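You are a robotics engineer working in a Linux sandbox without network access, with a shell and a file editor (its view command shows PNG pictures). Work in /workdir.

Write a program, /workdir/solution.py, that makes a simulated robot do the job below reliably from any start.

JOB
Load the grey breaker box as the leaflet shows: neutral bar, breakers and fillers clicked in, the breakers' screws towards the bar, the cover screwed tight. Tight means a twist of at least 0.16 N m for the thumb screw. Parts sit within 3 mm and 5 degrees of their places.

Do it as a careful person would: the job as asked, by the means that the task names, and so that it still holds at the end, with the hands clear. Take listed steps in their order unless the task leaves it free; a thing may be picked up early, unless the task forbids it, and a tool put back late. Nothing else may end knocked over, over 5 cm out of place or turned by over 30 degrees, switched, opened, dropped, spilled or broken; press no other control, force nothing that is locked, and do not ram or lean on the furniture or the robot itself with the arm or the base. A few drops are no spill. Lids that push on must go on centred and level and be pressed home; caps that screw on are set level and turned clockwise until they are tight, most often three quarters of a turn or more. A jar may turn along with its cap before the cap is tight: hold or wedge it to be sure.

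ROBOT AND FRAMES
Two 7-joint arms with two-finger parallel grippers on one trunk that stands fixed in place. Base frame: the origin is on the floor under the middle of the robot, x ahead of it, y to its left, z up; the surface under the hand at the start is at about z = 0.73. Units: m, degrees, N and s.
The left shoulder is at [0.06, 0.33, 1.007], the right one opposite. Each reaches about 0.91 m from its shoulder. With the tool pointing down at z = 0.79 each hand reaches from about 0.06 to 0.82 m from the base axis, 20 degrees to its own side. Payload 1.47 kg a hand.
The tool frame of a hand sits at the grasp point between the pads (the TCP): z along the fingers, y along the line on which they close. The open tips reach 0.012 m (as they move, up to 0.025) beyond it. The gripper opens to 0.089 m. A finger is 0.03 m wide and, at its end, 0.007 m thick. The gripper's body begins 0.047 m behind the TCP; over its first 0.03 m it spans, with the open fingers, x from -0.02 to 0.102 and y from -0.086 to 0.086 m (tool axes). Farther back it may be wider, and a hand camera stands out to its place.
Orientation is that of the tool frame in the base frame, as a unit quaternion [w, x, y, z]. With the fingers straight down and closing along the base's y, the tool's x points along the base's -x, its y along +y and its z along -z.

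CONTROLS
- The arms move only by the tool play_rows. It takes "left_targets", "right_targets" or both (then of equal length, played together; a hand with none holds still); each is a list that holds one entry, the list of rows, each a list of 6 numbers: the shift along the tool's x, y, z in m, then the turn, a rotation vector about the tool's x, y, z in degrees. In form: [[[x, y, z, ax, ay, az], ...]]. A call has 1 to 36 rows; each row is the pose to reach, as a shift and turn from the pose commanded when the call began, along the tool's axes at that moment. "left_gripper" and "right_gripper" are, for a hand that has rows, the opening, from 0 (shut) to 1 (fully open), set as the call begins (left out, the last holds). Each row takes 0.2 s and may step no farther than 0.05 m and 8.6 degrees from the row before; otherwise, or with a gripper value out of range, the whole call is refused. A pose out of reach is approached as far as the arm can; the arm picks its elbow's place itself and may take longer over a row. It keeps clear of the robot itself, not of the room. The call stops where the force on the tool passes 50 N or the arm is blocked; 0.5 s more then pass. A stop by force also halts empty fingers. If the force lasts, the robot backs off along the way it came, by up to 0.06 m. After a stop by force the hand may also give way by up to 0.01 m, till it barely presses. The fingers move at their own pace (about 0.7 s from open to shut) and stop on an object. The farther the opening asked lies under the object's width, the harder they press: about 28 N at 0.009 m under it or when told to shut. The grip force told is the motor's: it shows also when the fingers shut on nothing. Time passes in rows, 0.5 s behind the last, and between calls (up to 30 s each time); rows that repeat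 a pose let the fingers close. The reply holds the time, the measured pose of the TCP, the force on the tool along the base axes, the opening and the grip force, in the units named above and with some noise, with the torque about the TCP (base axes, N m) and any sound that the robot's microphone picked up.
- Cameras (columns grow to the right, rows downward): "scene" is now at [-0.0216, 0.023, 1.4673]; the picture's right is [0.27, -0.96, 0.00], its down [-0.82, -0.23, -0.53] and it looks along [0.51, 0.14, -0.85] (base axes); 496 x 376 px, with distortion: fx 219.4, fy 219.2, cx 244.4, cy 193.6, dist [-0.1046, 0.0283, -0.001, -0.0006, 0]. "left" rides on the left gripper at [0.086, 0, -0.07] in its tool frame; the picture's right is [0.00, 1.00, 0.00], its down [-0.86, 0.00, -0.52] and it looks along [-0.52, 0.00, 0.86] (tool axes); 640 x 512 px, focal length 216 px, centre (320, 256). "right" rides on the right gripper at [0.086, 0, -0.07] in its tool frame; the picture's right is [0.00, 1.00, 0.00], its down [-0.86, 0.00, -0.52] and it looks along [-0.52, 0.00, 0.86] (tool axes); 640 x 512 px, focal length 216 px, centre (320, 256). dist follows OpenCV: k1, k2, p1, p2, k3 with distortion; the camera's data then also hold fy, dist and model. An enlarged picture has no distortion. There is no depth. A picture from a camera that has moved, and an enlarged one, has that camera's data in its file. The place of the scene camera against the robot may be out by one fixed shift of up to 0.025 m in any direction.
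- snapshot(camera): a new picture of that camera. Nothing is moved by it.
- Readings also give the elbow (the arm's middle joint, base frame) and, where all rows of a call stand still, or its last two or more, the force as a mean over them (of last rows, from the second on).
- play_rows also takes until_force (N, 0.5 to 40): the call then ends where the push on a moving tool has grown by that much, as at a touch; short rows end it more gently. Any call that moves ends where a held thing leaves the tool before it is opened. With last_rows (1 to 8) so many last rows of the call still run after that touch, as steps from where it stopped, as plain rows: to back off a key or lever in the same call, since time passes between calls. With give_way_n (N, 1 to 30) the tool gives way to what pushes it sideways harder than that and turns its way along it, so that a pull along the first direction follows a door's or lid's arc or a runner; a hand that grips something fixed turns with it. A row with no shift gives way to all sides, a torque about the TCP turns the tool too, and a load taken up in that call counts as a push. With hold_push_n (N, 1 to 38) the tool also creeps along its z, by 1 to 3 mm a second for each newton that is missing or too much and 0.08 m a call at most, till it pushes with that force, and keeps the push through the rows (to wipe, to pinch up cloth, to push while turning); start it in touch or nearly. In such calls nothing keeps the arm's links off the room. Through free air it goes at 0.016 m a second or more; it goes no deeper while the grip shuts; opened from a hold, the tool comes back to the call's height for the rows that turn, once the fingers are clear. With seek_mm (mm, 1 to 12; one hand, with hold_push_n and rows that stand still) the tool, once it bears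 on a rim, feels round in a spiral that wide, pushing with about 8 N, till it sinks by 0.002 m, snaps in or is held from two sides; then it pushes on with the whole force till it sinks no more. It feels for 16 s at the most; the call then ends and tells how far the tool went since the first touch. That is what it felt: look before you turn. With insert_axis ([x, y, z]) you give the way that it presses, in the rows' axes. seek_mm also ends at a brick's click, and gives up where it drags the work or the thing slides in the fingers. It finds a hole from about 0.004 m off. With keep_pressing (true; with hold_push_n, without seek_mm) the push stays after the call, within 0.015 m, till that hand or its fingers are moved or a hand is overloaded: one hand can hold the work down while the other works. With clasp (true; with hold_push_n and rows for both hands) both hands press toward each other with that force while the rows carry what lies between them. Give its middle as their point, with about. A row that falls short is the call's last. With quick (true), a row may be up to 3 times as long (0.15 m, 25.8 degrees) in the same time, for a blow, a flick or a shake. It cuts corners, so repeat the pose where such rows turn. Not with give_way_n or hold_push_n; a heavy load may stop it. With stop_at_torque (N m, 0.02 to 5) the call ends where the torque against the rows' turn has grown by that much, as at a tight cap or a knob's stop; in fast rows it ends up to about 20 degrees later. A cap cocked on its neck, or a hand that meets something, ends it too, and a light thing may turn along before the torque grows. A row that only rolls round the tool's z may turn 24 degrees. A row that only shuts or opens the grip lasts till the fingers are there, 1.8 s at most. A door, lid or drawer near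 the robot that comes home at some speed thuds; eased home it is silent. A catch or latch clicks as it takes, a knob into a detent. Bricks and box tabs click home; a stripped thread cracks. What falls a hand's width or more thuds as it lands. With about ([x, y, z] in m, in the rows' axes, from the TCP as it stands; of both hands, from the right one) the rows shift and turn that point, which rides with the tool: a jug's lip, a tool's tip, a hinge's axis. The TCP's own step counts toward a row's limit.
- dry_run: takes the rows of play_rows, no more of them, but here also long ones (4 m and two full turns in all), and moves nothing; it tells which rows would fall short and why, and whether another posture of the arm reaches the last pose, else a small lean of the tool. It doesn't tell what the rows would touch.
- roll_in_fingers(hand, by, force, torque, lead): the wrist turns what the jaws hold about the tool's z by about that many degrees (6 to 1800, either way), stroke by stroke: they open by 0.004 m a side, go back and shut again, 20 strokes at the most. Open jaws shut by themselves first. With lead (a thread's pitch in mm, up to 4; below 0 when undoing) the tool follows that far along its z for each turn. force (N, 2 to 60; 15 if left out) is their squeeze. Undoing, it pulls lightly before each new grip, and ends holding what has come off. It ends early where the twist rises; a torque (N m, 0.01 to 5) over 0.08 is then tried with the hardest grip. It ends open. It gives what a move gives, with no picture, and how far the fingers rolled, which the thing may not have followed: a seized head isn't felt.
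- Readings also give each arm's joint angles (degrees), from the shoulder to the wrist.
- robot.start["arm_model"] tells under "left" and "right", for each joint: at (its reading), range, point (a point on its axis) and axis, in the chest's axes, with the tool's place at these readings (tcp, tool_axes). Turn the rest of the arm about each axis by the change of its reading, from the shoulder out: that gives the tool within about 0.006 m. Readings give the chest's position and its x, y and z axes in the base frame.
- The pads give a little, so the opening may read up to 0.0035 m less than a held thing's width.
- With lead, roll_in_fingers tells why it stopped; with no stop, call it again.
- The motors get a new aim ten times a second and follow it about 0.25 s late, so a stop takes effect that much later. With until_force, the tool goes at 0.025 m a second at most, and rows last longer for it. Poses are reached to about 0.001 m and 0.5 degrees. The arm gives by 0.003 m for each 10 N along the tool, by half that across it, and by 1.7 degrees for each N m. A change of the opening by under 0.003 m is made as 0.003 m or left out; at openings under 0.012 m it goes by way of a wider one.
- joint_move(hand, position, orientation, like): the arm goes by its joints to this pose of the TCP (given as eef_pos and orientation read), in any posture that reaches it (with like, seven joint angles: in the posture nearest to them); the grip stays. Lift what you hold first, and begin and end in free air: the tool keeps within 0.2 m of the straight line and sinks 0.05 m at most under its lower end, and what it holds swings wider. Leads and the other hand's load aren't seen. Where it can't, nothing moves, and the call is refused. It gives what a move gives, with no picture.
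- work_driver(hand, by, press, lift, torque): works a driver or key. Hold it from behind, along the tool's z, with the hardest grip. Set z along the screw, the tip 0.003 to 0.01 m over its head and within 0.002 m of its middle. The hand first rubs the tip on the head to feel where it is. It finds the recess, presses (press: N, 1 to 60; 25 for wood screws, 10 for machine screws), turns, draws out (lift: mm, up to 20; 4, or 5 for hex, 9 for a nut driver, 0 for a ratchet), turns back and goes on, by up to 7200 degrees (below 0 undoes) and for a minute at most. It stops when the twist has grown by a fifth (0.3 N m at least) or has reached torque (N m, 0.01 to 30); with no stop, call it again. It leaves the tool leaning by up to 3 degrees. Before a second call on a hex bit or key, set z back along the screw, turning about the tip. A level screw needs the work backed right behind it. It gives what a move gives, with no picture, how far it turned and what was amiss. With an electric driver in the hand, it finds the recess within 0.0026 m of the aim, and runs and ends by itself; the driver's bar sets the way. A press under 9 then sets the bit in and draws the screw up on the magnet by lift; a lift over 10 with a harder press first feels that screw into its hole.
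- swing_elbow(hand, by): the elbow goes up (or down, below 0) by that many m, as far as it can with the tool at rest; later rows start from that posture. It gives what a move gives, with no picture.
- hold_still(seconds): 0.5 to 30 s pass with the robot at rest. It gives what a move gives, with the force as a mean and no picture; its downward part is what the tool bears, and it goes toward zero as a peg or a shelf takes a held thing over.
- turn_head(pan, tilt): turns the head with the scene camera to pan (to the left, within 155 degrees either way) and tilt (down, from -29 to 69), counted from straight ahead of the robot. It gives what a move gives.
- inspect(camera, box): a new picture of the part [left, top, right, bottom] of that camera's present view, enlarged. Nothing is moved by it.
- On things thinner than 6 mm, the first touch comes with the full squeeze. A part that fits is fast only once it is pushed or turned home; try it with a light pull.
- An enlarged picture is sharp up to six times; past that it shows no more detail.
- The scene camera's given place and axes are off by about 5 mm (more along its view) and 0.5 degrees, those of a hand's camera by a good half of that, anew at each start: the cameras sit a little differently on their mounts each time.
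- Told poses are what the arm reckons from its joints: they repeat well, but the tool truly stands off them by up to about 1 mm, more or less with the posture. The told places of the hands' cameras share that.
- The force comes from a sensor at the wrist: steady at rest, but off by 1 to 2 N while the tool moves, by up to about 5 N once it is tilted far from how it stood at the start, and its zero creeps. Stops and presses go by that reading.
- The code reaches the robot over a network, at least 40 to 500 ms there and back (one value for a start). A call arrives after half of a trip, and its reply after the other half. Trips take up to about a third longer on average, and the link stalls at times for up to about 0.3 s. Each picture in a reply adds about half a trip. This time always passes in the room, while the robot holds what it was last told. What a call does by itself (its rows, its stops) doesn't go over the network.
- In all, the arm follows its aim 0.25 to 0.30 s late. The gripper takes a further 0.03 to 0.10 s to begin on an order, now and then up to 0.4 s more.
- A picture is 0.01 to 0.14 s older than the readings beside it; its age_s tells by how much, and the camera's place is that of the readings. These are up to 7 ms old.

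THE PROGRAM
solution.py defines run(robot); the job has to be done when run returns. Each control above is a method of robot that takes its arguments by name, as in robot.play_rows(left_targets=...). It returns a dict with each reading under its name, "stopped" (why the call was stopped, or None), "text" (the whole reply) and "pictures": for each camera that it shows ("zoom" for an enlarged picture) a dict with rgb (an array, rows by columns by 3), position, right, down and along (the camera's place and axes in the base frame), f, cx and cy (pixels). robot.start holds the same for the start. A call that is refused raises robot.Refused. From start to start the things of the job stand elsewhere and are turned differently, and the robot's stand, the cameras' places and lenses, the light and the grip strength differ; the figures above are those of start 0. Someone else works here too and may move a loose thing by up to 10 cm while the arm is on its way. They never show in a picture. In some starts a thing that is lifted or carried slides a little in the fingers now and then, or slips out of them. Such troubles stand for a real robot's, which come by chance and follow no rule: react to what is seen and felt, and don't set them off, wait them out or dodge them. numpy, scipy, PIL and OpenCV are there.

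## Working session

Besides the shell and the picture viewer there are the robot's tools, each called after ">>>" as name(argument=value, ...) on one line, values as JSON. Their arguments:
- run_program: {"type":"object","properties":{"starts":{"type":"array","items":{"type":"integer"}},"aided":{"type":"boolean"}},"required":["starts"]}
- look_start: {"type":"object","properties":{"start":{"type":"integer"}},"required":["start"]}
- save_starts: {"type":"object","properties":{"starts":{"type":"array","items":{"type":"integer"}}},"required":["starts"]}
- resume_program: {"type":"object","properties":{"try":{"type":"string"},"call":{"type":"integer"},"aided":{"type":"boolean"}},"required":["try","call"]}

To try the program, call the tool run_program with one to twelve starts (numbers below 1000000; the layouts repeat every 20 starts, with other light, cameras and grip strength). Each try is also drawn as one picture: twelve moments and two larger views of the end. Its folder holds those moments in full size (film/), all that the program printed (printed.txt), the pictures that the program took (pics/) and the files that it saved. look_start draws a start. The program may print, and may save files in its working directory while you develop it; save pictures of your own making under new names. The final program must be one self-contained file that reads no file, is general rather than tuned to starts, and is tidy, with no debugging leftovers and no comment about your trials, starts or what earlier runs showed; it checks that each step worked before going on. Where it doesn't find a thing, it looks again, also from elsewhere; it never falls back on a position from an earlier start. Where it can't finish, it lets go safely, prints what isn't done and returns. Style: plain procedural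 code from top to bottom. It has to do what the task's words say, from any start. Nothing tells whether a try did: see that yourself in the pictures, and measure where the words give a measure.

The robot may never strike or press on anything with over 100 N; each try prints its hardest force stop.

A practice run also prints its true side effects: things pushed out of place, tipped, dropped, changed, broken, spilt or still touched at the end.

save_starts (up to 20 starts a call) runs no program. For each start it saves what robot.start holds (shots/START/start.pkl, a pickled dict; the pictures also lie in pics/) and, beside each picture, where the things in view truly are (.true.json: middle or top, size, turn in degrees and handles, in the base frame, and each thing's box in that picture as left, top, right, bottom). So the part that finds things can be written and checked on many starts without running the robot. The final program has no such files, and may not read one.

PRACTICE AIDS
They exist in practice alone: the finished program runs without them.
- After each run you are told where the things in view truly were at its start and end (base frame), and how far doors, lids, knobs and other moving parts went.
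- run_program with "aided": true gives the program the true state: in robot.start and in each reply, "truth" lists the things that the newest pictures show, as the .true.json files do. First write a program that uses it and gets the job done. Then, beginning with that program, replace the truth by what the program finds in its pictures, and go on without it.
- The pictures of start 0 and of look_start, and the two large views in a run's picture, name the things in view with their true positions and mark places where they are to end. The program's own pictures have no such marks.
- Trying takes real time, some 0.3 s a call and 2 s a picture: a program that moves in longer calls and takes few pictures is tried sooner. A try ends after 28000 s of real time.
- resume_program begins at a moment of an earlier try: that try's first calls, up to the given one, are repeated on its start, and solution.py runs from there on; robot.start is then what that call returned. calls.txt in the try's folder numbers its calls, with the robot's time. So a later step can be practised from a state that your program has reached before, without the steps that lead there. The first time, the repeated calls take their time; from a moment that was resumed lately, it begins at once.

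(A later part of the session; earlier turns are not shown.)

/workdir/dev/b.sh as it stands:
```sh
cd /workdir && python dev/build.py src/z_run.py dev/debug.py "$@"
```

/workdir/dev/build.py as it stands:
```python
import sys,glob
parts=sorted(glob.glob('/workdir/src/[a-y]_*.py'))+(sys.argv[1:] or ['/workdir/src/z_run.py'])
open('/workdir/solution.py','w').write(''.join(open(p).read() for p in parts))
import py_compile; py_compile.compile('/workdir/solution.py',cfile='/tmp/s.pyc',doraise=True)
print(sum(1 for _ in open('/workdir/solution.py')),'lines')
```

```bash
cd /workdir; grep -v '^ *[0-9.]* *#' runs/026_start56/debug.txt | cut -c1-150 | head -90; ls runs | tail -4
```

```text
 787.3 SCREW_IN (-146.5, 71.5)
 787.3    plan screw loose inf [] 
 787.3    plan screw loose inf [] 
 787.3    plan screw loose inf [] 
 787.3    plan screw loose inf [] 
 787.3    plan screw loose inf [] 
 787.3    plan screw loose 2.7 [('r', 10)] 
 787.3    plan screw loose 2.7 [('r', 10)] 
 787.3    plan screw loose 2.7 [('r', 6)] 
 787.3    plan screw loose 2.7 [('r', 9)] 
 787.3 HOLD_OVER screw [575.7, -296.1, 749.0] [0.0, 0.0, -161.0]
 787.3    plan screw loose 2.7 [('r', 10)] 
 787.3 TAKE right screw [575.7, -296.1, 749.0] [0.0, 0.0, -161.0] 10
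 818.7    plan screw right 0.2 [('r', 84)] 
 822.5     grip [3] 0.80
 822.5    plan screw right 0.2 [('r', 84)] 
 822.5 LOWER_INTO screw [524.7, 80.4, 887.7] [0.1, 0.0, -90.0]
 844.4 HOLD_OVER screw [525.5, 78.9, 802.6] [0.0, -0.2, -89.9]
 844.4    plan screw loose 0.8 [('l', 7)] 
 844.4 TAKE left screw [525.5, 78.9, 802.6] [0.0, -0.2, -89.9] 7
 870.0    plan screw left 0.8 [('l', 84)] 
 873.4     grip [7] 0.92
 873.4    plan screw left 0.8 [('l', 84)] 
 873.4 LOWER_INTO screw [668.8, 79.2, 889.1] [-0.2, -0.3, -89.8]
 893.0    plan screw loose 1.5 [('l', 7)] 
 893.0 TAKE left screw [668.5, 79.7, 803.0] [-0.1, -0.1, -90.0] 7
1056.2 SCREW_IN (-146.5, -71.5)
1056.2    plan screw loose 2.7 [('r', 10)] 
1056.2    plan screw loose 2.7 [('r', 6)] 
1056.2    plan screw loose 2.7 [('r', 9)] 
1056.2    plan screw loose 2.7 [('r', 10)] 
1056.2 HOLD_OVER screw [627.7, -296.0, 749.0] [-0.0, -0.0, -157.6]
1056.2    plan screw loose 2.7 [('r', 10)] 
1056.2 TAKE right screw [627.7, -296.0, 749.0] [-0.0, -0.0, -157.6] 10
1083.5    plan screw right 0.2 [('r', 84)] 
1087.3     grip [13] 0.80
1087.3    plan screw right 0.2 [('r', 84)] 
1087.3 LOWER_INTO screw [524.0, 79.6, 887.7] [-0.3, 0.0, -89.9]
1106.6    plan screw loose 0.0 [('l', 7)] 
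1106.6 TAKE left screw [525.6, 78.6, 802.7] [0.0, -0.1, -89.9] 7
1275.2 SCREW_IN (146.5, 71.5)
1275.2    plan screw loose 2.7 [('r', 6)] 
1275.2    plan screw loose 2.6 [('r', 8)] 
1275.2    plan screw loose 2.6 [('r', 8)] 
1275.2 HOLD_OVER screw [627.8, -348.0, 749.0] [0.0, -0.0, -77.4]
1275.2    plan screw loose 2.6 [('r', 8)] 
1275.2 TAKE right screw [627.8, -348.0, 749.0] [0.0, -0.0, -77.4] 8
1301.4    plan screw right 0.2 [('r', 84)] 
1305.1     grip [19] 0.98
1305.1    plan screw right 0.2 [('r', 84)] 
1305.1 LOWER_INTO screw [669.0, -214.3, 888.5] [-0.0, -0.1, -90.3]
1324.9    plan screw loose 0.5 [('r', 11)] 
1324.9 TAKE right screw [668.6, -215.0, 803.1] [-0.1, 0.1, -90.1] 11
1484.2 SCREW_IN (146.5, -71.5)
1484.2    plan screw loose 2.5 [('r', 6)] 
1484.2 HOLD_OVER screw [575.8, -348.2, 749.0] [-0.0, -0.0, 32.0]
1484.2    plan screw loose 2.5 [('r', 6)] 
1484.2 TAKE right screw [575.8, -348.2, 749.0] [-0.0, -0.0, 32.0] 6
1504.1    plan screw right 0.0 [('r', 84)] 
1509.3     grip [25] 0.88
1509.3    plan screw right 0.0 [('r', 84)] 
1509.3 LOWER_INTO screw [526.3, -214.6, 888.2] [0.3, 0.1, -29.8]
1528.7    plan screw loose 0.0 [('r', 6)] 
1528.7 TAKE right screw [525.4, -215.4, 803.3] [0.0, 0.1, -30.0] 6
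1692.7 CLICK_IN filler
1692.7    plan filler loose 2.2 [('r', 1)] 
1692.7    plan filler loose 2.2 [('r', 1)] 
1692.7 HOLD_OVER filler [479.6, -269.3, 742.0] [-0.0, -0.0, 75.7]
1692.7    plan filler loose 2.2 [('r', 1)] 
1692.7 TAKE right filler [479.6, -269.3, 742.0] [-0.0, -0.0, 75.7] 1
1699.4     fit filler [28] 0.45 [-0.4, 0.5, -0.0, 0.0, 0.0, 0.1] quick
1713.6    plan filler right 2.2 [('r', 50)] 
1716.3     grip [31] 0.94
1716.3    plan filler right 2.0 [('r', 50)] 
1716.3 LOWER_INTO filler [612.3, -83.5, 884.0] [0.2, 1.4, 90.2]
1743.0 CLICK_IN filler
1743.0    plan filler loose 2.2 [('r', 1)] 
1743.0 HOLD_OVER filler [394.1, -351.4, 742.0] [-0.0, 0.0, 25.6]
1743.0    plan filler loose 2.2 [('r', 1)] 
1743.0 TAKE right filler [394.1, -351.4, 742.0] [-0.0, 0.0, 25.6] 1
1762.0    plan filler right 2.2 [('r', 50)] 
1765.3     grip [35] 0.96
1765.3    plan filler right 1.8 [('r', 50)] 
1765.3 LOWER_INTO filler [613.5, -184.2, 886.5] [-0.3, 1.5, 89.6]
023_start56
024_start56
025_start56
026_start56
```

```bash
cd /workdir; sh dev/b.sh; rm -rf /tmp/src_027; cp -r src /tmp/src_027; cat > dev/chk.py <<'E'
import sys,glob,re,os
for d in sorted(glob.glob('/workdir/runs/%s_start*'%sys.argv[1])):
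    print(os.path.basename(d), sorted(os.listdir(d)))
    break
E
python dev/chk.py 026
```

```text
2099 lines
026_start56 ['calls.txt', 'debug.txt', 'film', 'film.png', 'log.pkl', 'pics', 'printed.txt', 'solution.py']
```

>>> run_program(starts=[60,61,62,63,64,65,66,67,68,69])

```text
start 60: the program ran to its end; ended at 1868 s after 759 calls; force stops 0; side effects: none; picture: runs/027_start60/film.png
truly, at the start (base frame, m): breaker housing middle [0.5, -0.026, 0.773], turned 82.0 degrees; breaker cover middle [0.506, 0.346, 0.77], turned -91.0 degrees; neutral bar middle [0.315, 0.365, 0.747], turned -30.0 degrees; double breaker middle [0.314, 0.451, 0.767], turned -6.0 degrees; twenty amp breaker middle [0.324, 0.025, 0.778], turned -91.0 degrees; fifteen amp breaker middle [0.326, 0.145, 0.778], turned -91.0 degrees; twenty amp breaker middle [0.285, -0.124, 0.754], turned 114.0 degrees; twenty amp breaker middle [0.362, 0.219, 0.754], turned -174.0 degrees; fifteen amp breaker middle [0.257, 0.071, 0.754], turned -177.0 degrees; fifteen amp breaker middle [0.325, 0.085, 0.778], turned -91.0 degrees; filler plate middle [0.32, -0.175, 0.755], turned -91.0 degrees; filler plate middle [0.293, -0.279, 0.755], turned 170.0 degrees; thumb screw middle [0.472, -0.242, 0.761], turned -91.0 degrees; thumb screw middle [0.524, -0.244, 0.761], turned -91.0 degrees; thumb screw middle [0.471, -0.294, 0.761], turned -91.0 degrees; thumb screw middle [0.523, -0.296, 0.761], turned -91.0 degrees
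truly, at the end (base frame, m): breaker housing middle [0.499, -0.026, 0.773], turned 82.0 degrees; breaker cover middle [0.499, -0.027, 0.812], turned 82.0 degrees; double breaker middle [0.47, -0.125, 0.791], turned 82.0 degrees; twenty amp breaker middle [0.475, -0.087, 0.791], turned 82.0 degrees; fifteen amp breaker middle [0.479, -0.062, 0.791], turned 82.0 degrees; twenty amp breaker middle [0.489, 0.014, 0.791], turned 82.0 degrees; twenty amp breaker middle [0.482, -0.037, 0.791], turned 82.0 degrees; fifteen amp breaker middle [0.497, 0.064, 0.791], turned 82.0 degrees; fifteen amp breaker middle [0.493, 0.039, 0.791], turned 82.0 degrees; filler plate middle [0.5, 0.089, 0.814], turned -98.0 degrees; filler plate middle [0.486, -0.012, 0.814], turned -98.0 degrees; thumb screw middle [0.591, 0.109, 0.81], turned 32.0 degrees; thumb screw middle [0.407, -0.162, 0.81], turned 22.0 degrees; thumb screw middle [0.549, -0.182, 0.81], turned 33.0 degrees; thumb screw middle [0.448, 0.129, 0.81], turned 62.0 degrees
Trying again: the cover is caught
Trying again: the cover is caught
Trying again: the screw does not go into its seat
calls 759 views 115 clock 1868.2 real 3336 seated 15

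start 61: the program ran to its end; ended at 1761 s after 735 calls; force stops 0; side effects: none; picture: runs/027_start61/film.png
truly, at the start (base frame, m): breaker housing middle [0.556, 0.047, 0.773], turned -93.0 degrees; breaker cover middle [0.574, 0.406, 0.77], turned -93.0 degrees; neutral bar middle [0.395, 0.541, 0.747], turned 116.0 degrees; double breaker middle [0.366, 0.405, 0.767], turned 180.0 degrees; twenty amp breaker middle [0.383, 0.091, 0.778], turned -93.0 degrees; fifteen amp breaker middle [0.389, 0.21, 0.778], turned -93.0 degrees; twenty amp breaker middle [0.312, 0.044, 0.754], turned 179.0 degrees; twenty amp breaker middle [0.417, 0.281, 0.754], turned 40.0 degrees; fifteen amp breaker middle [0.349, -0.237, 0.754], turned -14.0 degrees; fifteen amp breaker middle [0.407, 0.155, 0.754], turned -56.0 degrees; filler plate middle [0.462, -0.146, 0.755], turned 80.0 degrees; filler plate middle [0.408, -0.123, 0.755], turned 173.0 degrees; thumb screw middle [0.523, -0.181, 0.761], turned -93.0 degrees; thumb screw middle [0.575, -0.184, 0.761], turned -93.0 degrees; thumb screw middle [0.52, -0.233, 0.761], turned -93.0 degrees; thumb screw middle [0.572, -0.236, 0.761], turned -93.0 degrees
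truly, at the end (base frame, m): breaker housing middle [0.556, 0.047, 0.773], turned -93.0 degrees; breaker cover middle [0.556, 0.047, 0.812], turned -93.0 degrees; double breaker middle [0.576, 0.147, 0.791], turned -93.0 degrees; twenty amp breaker middle [0.574, 0.109, 0.791], turned -93.0 degrees; fifteen amp breaker middle [0.573, 0.084, 0.791], turned -93.0 degrees; twenty amp breaker middle [0.571, 0.058, 0.79], turned -93.0 degrees; twenty amp breaker middle [0.569, 0.008, 0.791], turned -93.0 degrees; fifteen amp breaker middle [0.567, -0.018, 0.791], turned -93.0 degrees; fifteen amp breaker middle [0.566, -0.043, 0.791], turned -93.0 degrees; filler plate middle [0.565, -0.068, 0.814], turned 87.0 degrees; filler plate middle [0.57, 0.033, 0.814], turned 86.0 degrees; thumb screw middle [0.636, 0.19, 0.81], turned 133.0 degrees; thumb screw middle [0.492, 0.197, 0.81], turned 142.0 degrees; thumb screw middle [0.476, -0.096, 0.81], turned 153.0 degrees; thumb screw middle [0.62, -0.104, 0.81], turned 126.0 degrees
Trying again: the right hand missed the red
calls 735 views 116 clock 1760.7 real 3119 seated 15

start 62: the program ran to its end; ended at 1776 s after 730 calls; force stops 0; side effects: none; picture: runs/027_start62/film.png
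truly, at the start (base frame, m): breaker housing middle [0.557, 0.02, 0.773], turned -90.0 degrees; breaker cover middle [0.554, 0.38, 0.77], turned -90.0 degrees; neutral bar middle [0.332, 0.484, 0.747], turned 86.0 degrees; double breaker middle [0.403, 0.308, 0.767], turned 99.0 degrees; twenty amp breaker middle [0.382, 0.054, 0.778], turned -90.0 degrees; fifteen amp breaker middle [0.381, 0.174, 0.778], turned -90.0 degrees; twenty amp breaker middle [0.52, -0.332, 0.75], turned -89.0 degrees; twenty amp breaker middle [0.38, 0.234, 0.778], turned -90.0 degrees; fifteen amp breaker middle [0.353, -0.054, 0.754], turned 33.0 degrees; fifteen amp breaker middle [0.381, 0.114, 0.778], turned -90.0 degrees; filler plate middle [0.34, -0.151, 0.755], turned 167.0 degrees; filler plate middle [0.412, -0.23, 0.755], turned 30.0 degrees; thumb screw middle [0.538, -0.209, 0.761], turned -90.0 degrees; thumb screw middle [0.59, -0.208, 0.761], turned -90.0 degrees; thumb screw middle [0.538, -0.261, 0.761], turned -90.0 degrees; thumb screw middle [0.59, -0.26, 0.761], turned -90.0 degrees
truly, at the end (base frame, m): breaker housing middle [0.557, 0.019, 0.773], turned -89.0 degrees; breaker cover middle [0.558, 0.019, 0.812], turned -89.0 degrees; double breaker middle [0.571, 0.121, 0.791], turned -90.0 degrees; twenty amp breaker middle [0.572, 0.083, 0.791], turned -89.0 degrees; fifteen amp breaker middle [0.572, 0.057, 0.791], turned -89.0 degrees; twenty amp breaker middle [0.573, -0.019, 0.791], turned -89.0 degrees; twenty amp breaker middle [0.572, 0.032, 0.791], turned -89.0 degrees; fifteen amp breaker middle [0.573, -0.07, 0.791], turned -90.0 degrees; fifteen amp breaker middle [0.573, -0.044, 0.791], turned -89.0 degrees; filler plate middle [0.573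, 0.007, 0.814], turned 91.0 degrees; filler plate middle [0.574, -0.095, 0.814], turned 90.0 degrees; thumb screw middle [0.628, 0.167, 0.81], turned 143.0 degrees; thumb screw middle [0.484, 0.165, 0.81], turned 133.0 degrees; thumb screw middle [0.487, -0.129, 0.81], turned 45.0 degrees; thumb screw middle [0.631, -0.127, 0.81], turned 129.0 degrees
Trying again: the blue has slipped out of the right hand
calls 730 views 122 clock 1776.1 real 3204 seated 15

start 63: the program ran to its end; ended at 1707 s after 657 calls; force stops 0; side effects: none; picture: runs/027_start63/film.png
truly, at the start (base frame, m): breaker housing middle [0.488, 0.04, 0.773], turned -91.0 degrees; breaker cover middle [0.491, 0.4, 0.77], turned -91.0 degrees; neutral bar middle [0.277, 0.562, 0.747], turned -73.0 degrees; double breaker middle [0.298, 0.445, 0.767], turned -2.0 degrees; twenty amp breaker middle [0.313, 0.076, 0.778], turned -91.0 degrees; fifteen amp breaker middle [0.314, 0.196, 0.778], turned -91.0 degrees; twenty amp breaker middle [0.235, -0.134, 0.754], turned -75.0 degrees; twenty amp breaker middle [0.315, 0.256, 0.778], turned -91.0 degrees; fifteen amp breaker middle [0.278, -0.257, 0.754], turned -108.0 degrees; fifteen amp breaker middle [0.314, 0.136, 0.778], turned -91.0 degrees; filler plate middle [0.367, -0.246, 0.755], turned -14.0 degrees; filler plate middle [0.409, -0.158, 0.755], turned -73.0 degrees; thumb screw middle [0.464, -0.189, 0.761], turned -91.0 degrees; thumb screw middle [0.516, -0.19, 0.761], turned -91.0 degrees; thumb screw middle [0.464, -0.241, 0.761], turned -91.0 degrees; thumb screw middle [0.516, -0.242, 0.761], turned -91.0 degrees
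truly, at the end (base frame, m): breaker housing middle [0.487, 0.04, 0.773], turned -90.0 degrees; breaker cover middle [0.487, 0.04, 0.812], turned -90.0 degrees; double breaker middle [0.503, 0.141, 0.791], turned -90.0 degrees; twenty amp breaker middle [0.503, 0.103, 0.791], turned -90.0 degrees; fifteen amp breaker middle [0.503, 0.078, 0.791], turned -90.0 degrees; twenty amp breaker middle [0.502, 0.001, 0.791], turned -90.0 degrees; twenty amp breaker middle [0.502, 0.052, 0.791], turned -90.0 degrees; fifteen amp breaker middle [0.502, -0.049, 0.791], turned -90.0 degrees; fifteen amp breaker middle [0.502, -0.024, 0.791], turned -90.0 degrees; filler plate middle [0.502, 0.027, 0.814], turned 90.0 degrees; filler plate middle [0.502, -0.074, 0.814], turned -90.0 degrees; thumb screw middle [0.56, 0.186, 0.81], turned 132.0 degrees; thumb screw middle [0.416, 0.187, 0.81], turned 154.0 degrees; thumb screw middle [0.559, -0.108, 0.81], turned -21.0 degrees; thumb screw middle [0.415, -0.107, 0.81], turned 44.0 degrees
Trying again: the left hand missed the red
calls 657 views 110 clock 1706.7 real 3035 seated 15

start 64: the program ran to its end; ended at 655 s after 373 calls; force stops 0; side effects: none; picture: runs/027_start64/film.png
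truly, at the start (base frame, m): breaker housing middle [0.492, -0.005, 0.773], turned -92.0 degrees; breaker cover middle [0.503, 0.355, 0.77], turned -92.0 degrees; neutral bar middle [0.281, 0.478, 0.747], turned -127.0 degrees; double breaker middle [0.31, 0.278, 0.767], turned -91.0 degrees; twenty amp breaker middle [0.318, 0.035, 0.778], turned -92.0 degrees; fifteen amp breaker middle [0.321, 0.155, 0.778], turned -92.0 degrees; twenty amp breaker middle [0.346, -0.32, 0.754], turned -150.0 degrees; twenty amp breaker middle [0.323, 0.215, 0.778], turned -92.0 degrees; fifteen amp breaker middle [0.316, -0.025, 0.778], turned -92.0 degrees; fifteen amp breaker middle [0.35, 0.098, 0.754], turned 77.0 degrees; filler plate middle [0.291, -0.173, 0.755], turned 113.0 degrees; filler plate middle [0.31, -0.225, 0.755], turned -92.0 degrees; thumb screw middle [0.464, -0.233, 0.761], turned -92.0 degrees; thumb screw middle [0.515, -0.235, 0.761], turned -92.0 degrees; thumb screw middle [0.462, -0.285, 0.761], turned -92.0 degrees; thumb screw middle [0.514, -0.287, 0.761], turned -92.0 degrees
truly, at the end (base frame, m): breaker housing middle [0.492, -0.005, 0.773], turned -92.0 degrees; breaker cover middle [0.503, 0.355, 0.77], turned -92.0 degrees; neutral bar middle [0.44, -0.004, 0.78], turned 88.0 degrees; double breaker middle [0.51, 0.096, 0.791], turned -92.0 degrees; twenty amp breaker middle [0.509, 0.058, 0.791], turned -92.0 degrees; fifteen amp breaker middle [0.508, 0.032, 0.791], turned -92.0 degrees; twenty amp breaker middle [0.506, -0.044, 0.791], turned -92.0 degrees; twenty amp breaker middle [0.507, 0.007, 0.791], turned -92.0 degrees; fifteen amp breaker middle [0.505, -0.069, 0.791], turned -92.0 degrees; fifteen amp breaker middle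 [0.372, -0.514, 0.742], turned -90.0 degrees; filler plate middle [0.291, -0.173, 0.755], turned 113.0 degrees; filler plate middle [0.31, -0.225, 0.755], turned -92.0 degrees; thumb screw middle [0.464, -0.233, 0.761], turned -92.0 degrees; thumb screw middle [0.516, -0.235, 0.761], turned -92.0 degrees; thumb screw middle [0.462, -0.285, 0.761], turned -92.0 degrees; thumb screw middle [0.514, -0.287, 0.761], turned -92.0 degrees
Trying again: it found no way there; nothing moved
Trying again: it found no way there; nothing moved
Trying again: it found no way there; nothing moved
Trying again: it found no way there; nothing moved
Trying again: it found no way there; nothing moved
Trying again: it found no way there; nothing moved
Trying again: it found no way there; nothing moved
Stopped: it found no way there; nothing moved. Not done: blue breaker in slot 9, cover, thumb screw 1, thumb screw 2, thumb screw 3, thumb screw 4, filler in slot 6, filler in slot 10.
calls 373 views 60 clock 655.1 real 1227 seated 7

start 65: the program ran to its end; ended at 2201 s after 931 calls; force stops 0; side effects: none; picture: runs/027_start65/film.png
truly, at the start (base frame, m): breaker housing middle [0.762, -0.001, 0.773], turned 89.0 degrees; breaker cover middle [0.68, 0.395, 0.77], turned -90.0 degrees; neutral bar middle [0.486, 0.565, 0.747], turned -25.0 degrees; double breaker middle [0.447, 0.405, 0.767], turned 180.0 degrees; twenty amp breaker middle [0.505, 0.07, 0.778], turned -90.0 degrees; fifteen amp breaker middle [0.541, 0.175, 0.754], turned 79.0 degrees; twenty amp breaker middle [0.574, -0.296, 0.753], turned -90.0 degrees; twenty amp breaker middle [0.5, 0.244, 0.754], turned 68.0 degrees; fifteen amp breaker middle [0.445, -0.214, 0.754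], turned 4.0 degrees; fifteen amp breaker middle [0.639, 0.07, 0.754], turned 161.0 degrees; filler plate middle [0.469, -0.106, 0.755], turned -146.0 degrees; filler plate middle [0.541, -0.202, 0.755], turned -30.0 degrees; thumb screw middle [0.659, -0.194, 0.761], turned -90.0 degrees; thumb screw middle [0.711, -0.194, 0.761], turned -90.0 degrees; thumb screw middle [0.659, -0.246, 0.761], turned -90.0 degrees; thumb screw middle [0.711, -0.246, 0.761], turned -90.0 degrees
truly, at the end (base frame, m): breaker housing middle [0.612, -0.008, 0.773], turned 89.0 degrees; breaker cover middle [0.612, -0.009, 0.812], turned 89.0 degrees; double breaker middle [0.595, -0.11, 0.791], turned 89.0 degrees; twenty amp breaker middle [0.596, -0.072, 0.791], turned 89.0 degrees; fifteen amp breaker middle [0.599, 0.081, 0.791], turned 89.0 degrees; twenty amp breaker middle [0.598, 0.03, 0.791], turned 88.0 degrees; twenty amp breaker middle [0.597, -0.021, 0.791], turned 89.0 degrees; fifteen amp breaker middle [0.598, 0.055, 0.791], turned 89.0 degrees; fifteen amp breaker middle [0.596, -0.046, 0.791], turned 89.0 degrees; filler plate middle [0.469, -0.106, 0.755], turned -146.0 degrees; filler plate middle [0.541, -0.202, 0.755], turned -30.0 degrees; thumb screw middle [0.659, -0.194, 0.761], turned -90.0 degrees; thumb screw middle [0.543, 0.14, 0.81], turned 174.0 degrees; thumb screw middle [0.687, 0.137, 0.81], turned -36.0 degrees; thumb screw middle [0.681, -0.157, 0.81], turned 6.0 degrees
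Trying again: the green does not go into its seat
Trying again: the blue has slipped out of the right hand
Trying again: no way is found to bring the screw to its place
Trying again: no way is found to bring the screw to its place
Trying again: no way is found to bring the screw to its place
Trying again: no way is found to bring the screw to its place
Trying again: no way is found to bring the screw to its place
Trying again: no way is found to bring the screw to its place
Trying again: no way is found to bring the screw to its place
Stopped: no way is found to bring the screw to its place. Not done: thumb screw 4, filler in slot 6, filler in slot 10.
calls 931 views 204 clock 2200.4 real 3620 seated 12

start 66: the program ran to its end; ended at 1603 s after 759 calls; force stops 0; side effects: none; picture: runs/027_start66/film.png
truly, at the start (base frame, m): breaker housing middle [0.592, -0.044, 0.773], turned -85.0 degrees; breaker cover middle [0.548, 0.351, 0.77], turned -90.0 degrees; neutral bar middle [0.375, 0.365, 0.747], turned -4.0 degrees; double breaker middle [0.317, 0.305, 0.767], turned -89.0 degrees; twenty amp breaker middle [0.371, 0.027, 0.778], turned -90.0 degrees; fifteen amp breaker middle [0.372, 0.147, 0.778], turned -90.0 degrees; twenty amp breaker middle [0.31, -0.143, 0.754], turned -20.0 degrees; twenty amp breaker middle [0.372, 0.207, 0.778], turned -90.0 degrees; fifteen amp breaker middle [0.371, -0.033, 0.778], turned -90.0 degrees; fifteen amp breaker middle [0.437, 0.098, 0.754], turned -120.0 degrees; filler plate middle [0.394, -0.295, 0.755], turned 6.0 degrees; filler plate middle [0.333, -0.293, 0.755], turned 168.0 degrees; thumb screw middle [0.524, -0.238, 0.761], turned -90.0 degrees; thumb screw middle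 [0.576, -0.238, 0.761], turned -90.0 degrees; thumb screw middle [0.524, -0.29, 0.761], turned -90.0 degrees; thumb screw middle [0.576, -0.29, 0.761], turned -90.0 degrees
truly, at the end (base frame, m): breaker housing middle [0.592, -0.045, 0.773], turned -85.0 degrees; breaker cover middle [0.593, -0.045, 0.812], turned -85.0 degrees; double breaker middle [0.597, 0.058, 0.791], turned -85.0 degrees; twenty amp breaker middle [0.601, 0.02, 0.791], turned -85.0 degrees; fifteen amp breaker middle [0.603, -0.005, 0.791], turned -85.0 degrees; twenty amp breaker middle [0.61, -0.081, 0.791], turned -85.0 degrees; twenty amp breaker middle [0.605, -0.031, 0.791], turned -85.0 degrees; fifteen amp breaker middle [0.613, -0.107, 0.791], turned -85.0 degrees; fifteen amp breaker middle [0.615, -0.132, 0.791], turned -85.0 degrees; filler plate middle [0.394, -0.295, 0.755], turned 6.0 degrees; filler plate middle [0.333, -0.293, 0.755], turned 168.0 degrees; thumb screw middle [0.524, -0.238, 0.761], turned -90.0 degrees; thumb screw middle [0.576, -0.238, 0.761], turned -90.0 degrees; thumb screw middle [0.673, -0.181, 0.815], turned -133.0 degrees; thumb screw middle [0.65, 0.108, 0.81], turned 98.0 degrees
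Trying again: the screw has slipped out of the right hand
Trying again: no way is found to bring the screw to its place
Trying again: no way is found to bring the screw to its place
Trying again: no way is found to bring the screw to its place
Trying again: no way is found to bring the screw to its place
Trying again: no way is found to bring the screw to its place
Trying again: the screw does not go into its seat
Stopped: no way is found to bring the screw to its place. Not done: thumb screw 2, thumb screw 3, thumb screw 4, filler in slot 6, filler in slot 10.
calls 759 views 154 clock 1603.0 real 2691 seated 10

start 67: the program ran to its end; ended at 1735 s after 670 calls; force stops 0; side effects: none; picture: runs/027_start67/film.png
truly, at the start (base frame, m): breaker housing middle [0.552, 0.03, 0.773], turned -93.0 degrees; breaker cover middle [0.57, 0.389, 0.77], turned -93.0 degrees; neutral bar middle [0.373, 0.54, 0.747], turned -159.0 degrees; double breaker middle [0.379, 0.439, 0.767], turned -71.0 degrees; twenty amp breaker middle [0.379, 0.073, 0.778], turned -93.0 degrees; fifteen amp breaker middle [0.406, 0.188, 0.754], turned -13.0 degrees; twenty amp breaker middle [0.401, -0.3, 0.752], turned -93.0 degrees; twenty amp breaker middle [0.388, 0.253, 0.778], turned -93.0 degrees; fifteen amp breaker middle [0.333, -0.018, 0.754], turned 79.0 degrees; fifteen amp breaker middle [0.382, 0.133, 0.778], turned -93.0 degrees; filler plate middle [0.375, -0.111, 0.755], turned -163.0 degrees; filler plate middle [0.416, -0.186, 0.755], turned 165.0 degrees; thumb screw middle [0.519, -0.198, 0.761], turned -93.0 degrees; thumb screw middle [0.571, -0.201, 0.761], turned -93.0 degrees; thumb screw middle [0.516, -0.25, 0.761], turned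 -93.0 degrees; thumb screw middle [0.568, -0.253, 0.761], turned -93.0 degrees
truly, at the end (base frame, m): breaker housing middle [0.552, 0.03, 0.773], turned -93.0 degrees; breaker cover middle [0.553, 0.031, 0.812], turned -93.0 degrees; double breaker middle [0.573, 0.131, 0.791], turned -93.0 degrees; twenty amp breaker middle [0.568, 0.042, 0.791], turned -93.0 degrees; fifteen amp breaker middle [0.562, -0.059, 0.791], turned -93.0 degrees; twenty amp breaker middle [0.565, -0.009, 0.791], turned -93.0 degrees; twenty amp breaker middle [0.57, 0.093, 0.791], turned -93.0 degrees; fifteen amp breaker middle [0.563, -0.034, 0.791], turned -93.0 degrees; fifteen amp breaker middle [0.569, 0.067, 0.791], turned -93.0 degrees; filler plate middle [0.567, 0.017, 0.814], turned 87.0 degrees; filler plate middle [0.561, -0.084, 0.814], turned -93.0 degrees; thumb screw middle [0.632, 0.173, 0.81], turned 122.0 degrees; thumb screw middle [0.488, 0.181, 0.81], turned 131.0 degrees; thumb screw middle [0.472, -0.113, 0.81], turned 38.0 degrees; thumb screw middle [0.616, -0.12, 0.81], turned 39.0 degrees
calls 670 views 98 clock 1735.2 real 3118 seated 15

start 68: the program ran to its end; ended at 1707 s after 727 calls; force stops 0; side effects: none; picture: runs/027_start68/film.png
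truly, at the start (base frame, m): breaker housing middle [0.63, -0.015, 0.773], turned -90.0 degrees; breaker cover middle [0.63, 0.345, 0.77], turned -90.0 degrees; neutral bar middle [0.468, 0.461, 0.747], turned 110.0 degrees; double breaker middle [0.413, 0.353, 0.767], turned -28.0 degrees; twenty amp breaker middle [0.455, 0.02, 0.778], turned -90.0 degrees; fifteen amp breaker middle [0.455, 0.14, 0.778], turned -90.0 degrees; twenty amp breaker middle [0.413, -0.165, 0.754], turned 140.0 degrees; twenty amp breaker middle [0.455, 0.2, 0.778], turned -90.0 degrees; fifteen amp breaker middle [0.455, -0.04, 0.778], turned -90.0 degrees; fifteen amp breaker middle [0.484, 0.081, 0.754], turned 78.0 degrees; filler plate middle [0.504, -0.167, 0.755], turned -150.0 degrees; filler plate middle [0.491, -0.304, 0.755], turned 40.0 degrees; thumb screw middle [0.609, -0.244, 0.761], turned -90.0 degrees; thumb screw middle [0.661, -0.244, 0.761], turned -90.0 degrees; thumb screw middle [0.609, -0.296, 0.761], turned -90.0 degrees; thumb screw middle [0.661, -0.296, 0.761], turned -90.0 degrees
truly, at the end (base frame, m): breaker housing middle [0.63, -0.016, 0.773], turned -90.0 degrees; breaker cover middle [0.63, -0.016, 0.812], turned -90.0 degrees; double breaker middle [0.645, 0.086, 0.791], turned -90.0 degrees; twenty amp breaker middle [0.645, 0.048, 0.791], turned -90.0 degrees; fifteen amp breaker middle [0.645, 0.022, 0.791], turned -90.0 degrees; twenty amp breaker middle [0.645, -0.054, 0.791], turned -90.0 degrees; twenty amp breaker middle [0.645, -0.003, 0.791], turned -90.0 degrees; fifteen amp breaker middle [0.645, -0.079, 0.791], turned -90.0 degrees; fifteen amp breaker middle [0.645, -0.105, 0.791], turned -90.0 degrees; filler plate middle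 [0.645, -0.13, 0.814], turned -90.0 degrees; filler plate middle [0.645, -0.028, 0.814], turned 89.0 degrees; thumb screw middle [0.702, 0.131, 0.81], turned 129.0 degrees; thumb screw middle [0.558, 0.132, 0.81], turned 128.0 degrees; thumb screw middle [0.558, -0.162, 0.81], turned 145.0 degrees; thumb screw middle [0.702, -0.163, 0.81], turned 74.0 degrees
calls 727 views 106 clock 1707.0 real 3075 seated 15

start 69: the program ran to its end; ended at 1721 s after 657 calls; force stops 0; side effects: none; picture: runs/027_start69/film.png
truly, at the start (base frame, m): breaker housing middle [0.541, 0.091, 0.773], turned -91.0 degrees; breaker cover middle [0.547, 0.45, 0.77], turned -91.0 degrees; neutral bar middle [0.334, 0.532, 0.747], turned -1.0 degrees; double breaker middle [0.363, 0.418, 0.767], turned 68.0 degrees; twenty amp breaker middle [0.366, 0.128, 0.778], turned -91.0 degrees; fifteen amp breaker middle [0.368, 0.248, 0.778], turned -91.0 degrees; twenty amp breaker middle [0.299, -0.04, 0.754], turned -53.0 degrees; twenty amp breaker middle [0.392, 0.319, 0.754], turned 156.0 degrees; fifteen amp breaker middle [0.374, 0.049, 0.754], turned -12.0 degrees; fifteen amp breaker middle [0.403, 0.198, 0.754], turned -110.0 degrees; filler plate middle [0.402, -0.055, 0.755], turned 175.0 degrees; filler plate middle [0.464, -0.147, 0.755], turned 86.0 degrees; thumb screw middle [0.516, -0.138, 0.761], turned -91.0 degrees; thumb screw middle [0.568, -0.139, 0.761], turned -91.0 degrees; thumb screw middle [0.515, -0.19, 0.761], turned -91.0 degrees; thumb screw middle [0.567, -0.191, 0.761], turned -91.0 degrees
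truly, at the end (base frame, m): breaker housing middle [0.54, 0.091, 0.773], turned -91.0 degrees; breaker cover middle [0.541, 0.091, 0.812], turned -91.0 degrees; double breaker middle [0.557, 0.193, 0.791], turned -91.0 degrees; twenty amp breaker middle [0.556, 0.154, 0.791], turned -91.0 degrees; fifteen amp breaker middle [0.556, 0.129, 0.791], turned -91.0 degrees; twenty amp breaker middle [0.556, 0.104, 0.791], turned -91.0 degrees; twenty amp breaker middle [0.555, 0.053, 0.791], turned -91.0 degrees; fifteen amp breaker middle [0.555, 0.027, 0.791], turned -91.0 degrees; fifteen amp breaker middle [0.554, 0.002, 0.791], turned -91.0 degrees; filler plate middle [0.556, 0.078, 0.814], turned 89.0 degrees; filler plate middle [0.555, -0.024, 0.814], turned 89.0 degrees; thumb screw middle [0.614, 0.237, 0.81], turned 129.0 degrees; thumb screw middle [0.47, 0.239, 0.81], turned 134.0 degrees; thumb screw middle [0.467, -0.055, 0.81], turned 32.0 degrees; thumb screw middle [0.611, -0.057, 0.81], turned 127.0 degrees; panel kit board middle [0.467, 0.197, 0.746], turned -91.0 degrees
Trying again: the screw does not draw tight
calls 657 views 104 clock 1721.4 real 3038 seated 15
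```

```bash
cd /workdir; cat dev/l.sh; tail -48 runs/027_start64/debug.txt | cut -c1-175 | head -36
```

```text
# l.sh run from to [q]: compact log
f=runs/$1/debug.txt
if [ "$4" = q ]; then awk -v a=$2 -v b=$3 '$1>=a && $1<=b' $f | sed 's/play //; s/STOP stopped in row/ST/; s/: the force on.*//; s/, /,/g; s/   */ /g' | cut -c1-190
else awk -v a=$2 -v b=$3 '$1>=a && $1<=b' $f | sed 's/q\[[^]]*\]//g; s/play //; s/STOP stopped in row/ST/; s/ (.* hand): the force on.*//; s/, /,/g; s/   */ /g' | cut -c1-170; fi
 608.9     GRIP CHANGED [0.4, 1.6, 0.5, 179.9, -0.0, 0.5]
 608.9    plan blue right 7.1 [('r', 104), ('l', 97), ('r', 3)] 
 608.9 HAND_OVER blue [341.3, 26.4, 925.7] [89.8, 45.2, 89.8] 97
 613.1       #348 play l [329.9, 499.8, 999.9] F[-0.1, -0.4, 0.2] w36.4 q[-19, -32, -11, 140, -6, 72, -26]   
 614.4       #349 play l [330.0, 499.8, 999.9] F[-0.1, -0.3, 0.2] w36.4 q[-19, -32, -11, 140, -6, 72, -26]   
 618.9       #351 play r [330.3, -499.4, 1000.7] F[0.1, 0.5, -1.8] w46.1 q[-140, 58, 130, 136, -40, 90, 8]   
 618.9 CLICK_IN blue
 618.9 HOLD_OVER blue [371.8, -477.3, 986.0] [-50.1, 89.8, -140.2]
 618.9    plan blue right 7.1 [('r', 104), ('l', 97), ('r', 3)] 
 618.9 HAND_OVER blue [371.8, -477.3, 986.0] [-50.1, 89.8, -140.2] 97
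 620.6       #353 play l [330.2, 499.8, 999.8] F[-0.2, -0.5, 0.3] w36.4 q[-19, -31, -11, 140, -6, 72, -26]   
 620.6 CLICK_IN blue
 620.6 HOLD_OVER blue [371.8, -477.3, 986.0] [-90.0, 89.9, 179.9]
 620.6    plan blue right 7.1 [('r', 104), ('l', 97), ('r', 3)] 
 620.6 HAND_OVER blue [371.8, -477.3, 986.0] [-90.0, 89.9, 179.9] 97
 622.2       #355 play l [330.2, 499.8, 999.8] F[-0.1, -0.5, 0.3] w36.4 q[-19, -31, -11, 140, -6, 72, -26]   
 622.2 CLICK_IN blue
 622.2 HOLD_OVER blue [371.8, -477.3, 986.0] [-90.0, 89.9, 179.9]
 622.2    plan blue right 7.1 [('r', 104), ('l', 97), ('r', 3)] 
 622.2 HAND_OVER blue [371.8, -477.3, 986.0] [-90.0, 89.9, 179.9] 97
 623.8       #357 play l [330.2, 499.8, 999.8] F[-0.1, -0.4, 0.3] w36.4 q[-19, -31, -11, 140, -6, 72, -26]   
 623.8 CLICK_IN blue
 623.8 HOLD_OVER blue [371.8, -477.3, 986.0] [-90.0, 89.9, 179.9]
 623.8    plan blue right 7.1 [('r', 104), ('l', 97), ('r', 3)] 
 623.8 HAND_OVER blue [371.8, -477.3, 986.0] [-90.0, 89.9, 179.9] 97
 625.5       #359 play l [330.2, 499.8, 999.8] F[-0.1, -0.4, 0.4] w36.4 q[-19, -31, -11, 140, -6, 72, -26]   
 625.5 CLICK_IN blue
 625.5 HOLD_OVER blue [371.8, -477.3, 986.0] [-90.0, 89.9, 179.9]
 625.5    plan blue right 7.1 [('r', 104), ('l', 97), ('r', 3)] 
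 625.5 HAND_OVER blue [371.8, -477.3, 986.0] [-90.0, 89.9, 179.9] 97
 627.1       #361 play l [330.2, 499.8, 999.8] F[0.0, -0.4, 0.4] w36.4 q[-19, -31, -11, 140, -6, 72, -26]   
 627.1 CLICK_IN blue
 627.1 HOLD_OVER blue [371.8, -477.3, 986.0] [-90.0, 89.9, 179.9]
 627.1    plan blue right 7.1 [('r', 104), ('l', 97), ('r', 3)] 
 627.1 HAND_OVER blue [371.8, -477.3, 986.0] [-90.0, 89.9, 179.9] 97
 628.7       #363 play l [330.2, 499.8, 999.8] F[-0.1, -0.4, 0.4] w36.4 q[-19, -31, -11, 140, -6, 72, -26]   
```

```bash
cd /workdir; grep -n '!!!!\|SCREW_IN\|SEARCH' runs/027_start65/debug.txt | cut -c1-120; grep -n '!!!!\|SCREW_IN\|SEARCH' runs/027_start66/debug.txt | cut -c1-120;  grep -n '!!!!' runs/027_start6[0139]/debug.txt | cut -c1-120
```

```text
204: 446.9 !!!! the green does not go into its seat
460: 853.4 !!!! the blue has slipped out of the right hand
461: 853.4 SEARCH
613:1156.5 SCREW_IN (146.5, -71.5)
699:1452.8 SCREW_IN (-146.5, -71.5)
747:1675.1 SCREW_IN (146.5, 71.5)
795:1893.2 SCREW_IN (-146.5, 71.5)
809:1893.2 !!!! no way is found to bring the screw to its place
810:1893.2 SEARCH
818:1923.3 SCREW_IN (-146.5, 71.5)
832:1923.3 !!!! no way is found to bring the screw to its place
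833:1923.3 SEARCH
842:1965.2 SCREW_IN (-146.5, 71.5)
856:1965.2 !!!! no way is found to bring the screw to its place
857:1965.2 SEARCH
867:2008.5 SCREW_IN (-146.5, 71.5)
881:2008.5 !!!! no way is found to bring the screw to its place
882:2008.5 SEARCH
891:2050.0 SCREW_IN (-146.5, 71.5)
905:2050.0 !!!! no way is found to bring the screw to its place
906:2050.0 SEARCH
917:2094.7 SCREW_IN (-146.5, 71.5)
931:2094.7 !!!! no way is found to bring the screw to its place
932:2094.7 SEARCH
941:2136.6 SCREW_IN (-146.5, 71.5)
955:2136.6 !!!! no way is found to bring the screw to its place
956:2136.6 SEARCH
966:2180.4 SCREW_IN (-146.5, 71.5)
980:2180.4 !!!! no way is found to bring the screw to its place
411: 713.4 SCREW_IN (-146.5, 71.5)
501:1009.4 SCREW_IN (146.5, 71.5)
521:1037.8 !!!! the screw has slipped out of the right hand
522:1037.8 SEARCH
530:1061.9 SCREW_IN (146.5, 71.5)
546:1061.9 !!!! no way is found to bring the screw to its place
547:1061.9 SEARCH
556:1101.7 SCREW_IN (146.5, 71.5)
572:1101.7 !!!! no way is found to bring the screw to its place
573:1101.7 SEARCH
582:1140.5 SCREW_IN (146.5, 71.5)
598:1140.5 !!!! no way is found to bring the screw to its place
599:1140.5 SEARCH
610:1183.8 SCREW_IN (146.5, 71.5)
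626:1183.8 !!!! no way is found to bring the screw to its place
627:1183.8 SEARCH
636:1223.5 SCREW_IN (146.5, 71.5)
652:1223.5 !!!! no way is found to bring the screw to its place
653:1223.5 SEARCH
662:1263.4 SCREW_IN (146.5, 71.5)
737:1440.8 !!!! the screw does not go into its seat
738:1440.8 SCREW_IN (146.5, 71.5)
807:1584.5 !!!! no way is found to bring the screw to its place
816:1584.5 !!!! no way is found to bring the screw to its place
runs/027_start60/debug.txt:408: 689.6 !!!! the cover is caught
runs/027_start60/debug.txt:423: 710.9 !!!! the cover is caught
runs/027_start60/debug.txt:678:1572.7 !!!! the screw does not go into its seat
runs/027_start61/debug.txt:257: 425.3 !!!! the right hand missed the red
runs/027_start63/debug.txt:247: 433.3 !!!! the left hand missed the red
runs/027_start69/debug.txt:513:1148.7 !!!! the screw does not draw tight
```

```bash
cd /workdir; sh dev/l.sh 027_start64 578 614 q; grep -n "joint_move" runs/027_start64/calls.txt | tail -4 | cut -c1-400; echo; sh dev/l.sh 027_start65 1893 1924
```

```text
 578.8 #328 join l [329.3,500.1,999.8] F[-0.1,-0.4,0.5] w56.3 q[-20,-32,-10,140,-6,71,-27] 
 580.6 #329 r [330.0,-499.7,1000.1] F[0.3,0.4,-0.2] w56.3 q[-20,-32,-10,140,-6,71,-27] 
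 584.9 #331 r [312.8,117.3,873.0] F[0.1,0.5,-0.1] w56.3 q[10,24,55,114,-24,54,87] 
 584.9 way blue [0.05] 
 586.4 #334 r [311.8,117.1,873.2] F[0.1,0.5,-0.3] w56.3 q[10,24,55,114,-24,54,87] 
 592.0 #335 r [311.9,117.6,767.9] F[0.2,0.3,-0.2] w56.3 q[19,35,44,117,-36,42,95] 
 593.5 #336 r [311.9,117.7,768.0] F[0.3,0.3,-0.2] w46.1 q[19,35,44,117,-36,42,95] 
 596.2 #337 r [312.3,117.6,776.4] F[0.1,0.6,-1.5] w46.1 q[17,34,46,117,-36,43,95] 
 598.0 #338 r [312.0,118.1,853.5] F[-0.1,0.3,-1.4] w46.1 q[12,25,53,115,-26,51,88] 
 598.0 plan blue right 6.6 [('r',104),('l',88),('r',2)] 
 598.0 HAND_OVER blue [355.3,133.5,839.7] [175.1,-89.7,-94.9] 88
 599.6 #339 l [329.8,500.4,1000.1] F[0.3,-0.4,0.1] w36.4 q[-20,-32,-10,140,-6,71,-27] 
 604.4 #341 r [363.5,-13.6,906.7] F[-1.2,0.2,-1.6] w46.1 q[-67,57,92,151,-51,20,-26] 
 607.7 #343 l [357.4,127.2,1027.9] F[0.0,-0.5,-0.1] w36.4 q[5,-34,4,147,51,69,-12] 
 608.9 #344 hold 
 608.9 way blue [-0.14,-0.15] FLIPPED
 608.9 grip [58,59] 0.67
 608.9 GRIP CHANGED [0.4,1.6,0.5,179.9,-0.0,0.5]
 608.9 plan blue right 7.1 [('r',104),('l',97),('r',3)] 
 608.9 HAND_OVER blue [341.3,26.4,925.7] [89.8,45.2,89.8] 97
 613.1 #348 l [329.9,499.8,999.9] F[-0.1,-0.4,0.2] w36.4 q[-19,-32,-11,140,-6,72,-26] 
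239:239 429.3 s joint_move
266:266 481.3 s joint_move
328:328 578.8 s joint_move
364:364 655.1 s joint_move

1893.2 #771 l [543.2,141.1,922.6] F[-0.3,-0.1,0.3] w34.0 
1893.2 SCREW_IN (-146.5,71.5)
1893.2 plan screw loose inf [] 
1893.2 HOLD_OVER screw [659.3,-194.7,749.0] [-0.0,0.0,-150.1]
1893.2 plan screw loose inf [] 
1893.2 MAKE_WAY screw [659.3,-194.7,749.0] [-0.0,0.0,-150.1] 1 1
1893.2 plan screw loose inf [] 1
1893.2 plan screw loose inf [] 1
1893.2 SET_DOWN screw [659.3,-194.7,749.0] [-0.0,0.0,-150.1] 1
1893.2 plan screw loose inf [] 
1893.2 MAKE_WAY screw [659.3,-194.7,749.0] [-0.0,0.0,-150.1] 0 2
1893.2 plan screw loose inf [] 1
1893.2 plan screw loose inf [] 1
1893.2 SET_DOWN screw [659.3,-194.7,749.0] [-0.0,0.0,-150.1] 2
1893.2 plan screw loose inf [] 
1893.2 !!!! no way is found to bring the screw to its place
1893.2 SEARCH
1901.6 #773 l [328.8,499.5,1000.3] F[-0.4,-0.3,-0.3] w34.0 
1905.6 #774 l [509.4,473.8,950.4] F[-0.7,0.0,0.1] w34.0 r [511.4,33.9,951.3] F[-0.3,-0.4,0.2] w35.1 
1908.7 #777 l [509.7,293.7,950.4] F[-0.4,-0.1,-0.3] w34.0 r [509.7,-145.7,950.0] F[-0.5,-0.1,0.0] w35.1 
1912.0 #780 l [510.2,114.7,950.5] F[-0.4,0.1,-0.2] w34.0 r [509.8,-325.9,950.5] F[-0.4,0.2,0.1] w35.1 
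1916.9 #783 l [560.4,194.3,949.2] F[-0.5,0.0,0.2] w34.0 r [560.0,-305.9,949.9] F[-0.5,-0.1,0.5] w35.1 
1920.1 #786 l [559.0,374.5,950.3] F[-0.4,0.1,0.1] w34.0 r [560.4,-126.0,948.9] F[-0.3,-0.1,0.0] w35.1 
1923.3 #789 l [560.6,553.6,950.9] F[-0.4,-0.2,0.0] w34.0 r [560.7,54.5,949.9] F[-0.3,-0.3,0.3] w35.1 
1923.3 SCREW_IN (-146.5,71.5)
1923.3 plan screw loose inf [] 
1923.3 HOLD_OVER screw [659.0,-194.4,749.0] [0.0,0.0,-90.0]
1923.3 plan screw loose inf [] 
1923.3 MAKE_WAY screw [659.0,-194.4,749.0] [0.0,0.0,-90.0] 1 1
1923.3 plan screw loose inf [] 1
1923.3 plan screw loose inf [] 1
1923.3 SET_DOWN screw [659.0,-194.4,749.0] [0.0,0.0,-90.0] 1
1923.3 plan screw loose inf [] 
1923.3 MAKE_WAY screw [659.0,-194.4,749.0] [0.0,0.0,-90.0] 0 2
1923.3 plan screw loose inf [] 1
1923.3 plan screw loose inf [] 1
1923.3 SET_DOWN screw [659.0,-194.4,749.0] [0.0,0.0,-90.0] 2
1923.3 plan screw loose inf [] 
1923.3 !!!! no way is found to bring the screw to its place
1923.3 SEARCH
```

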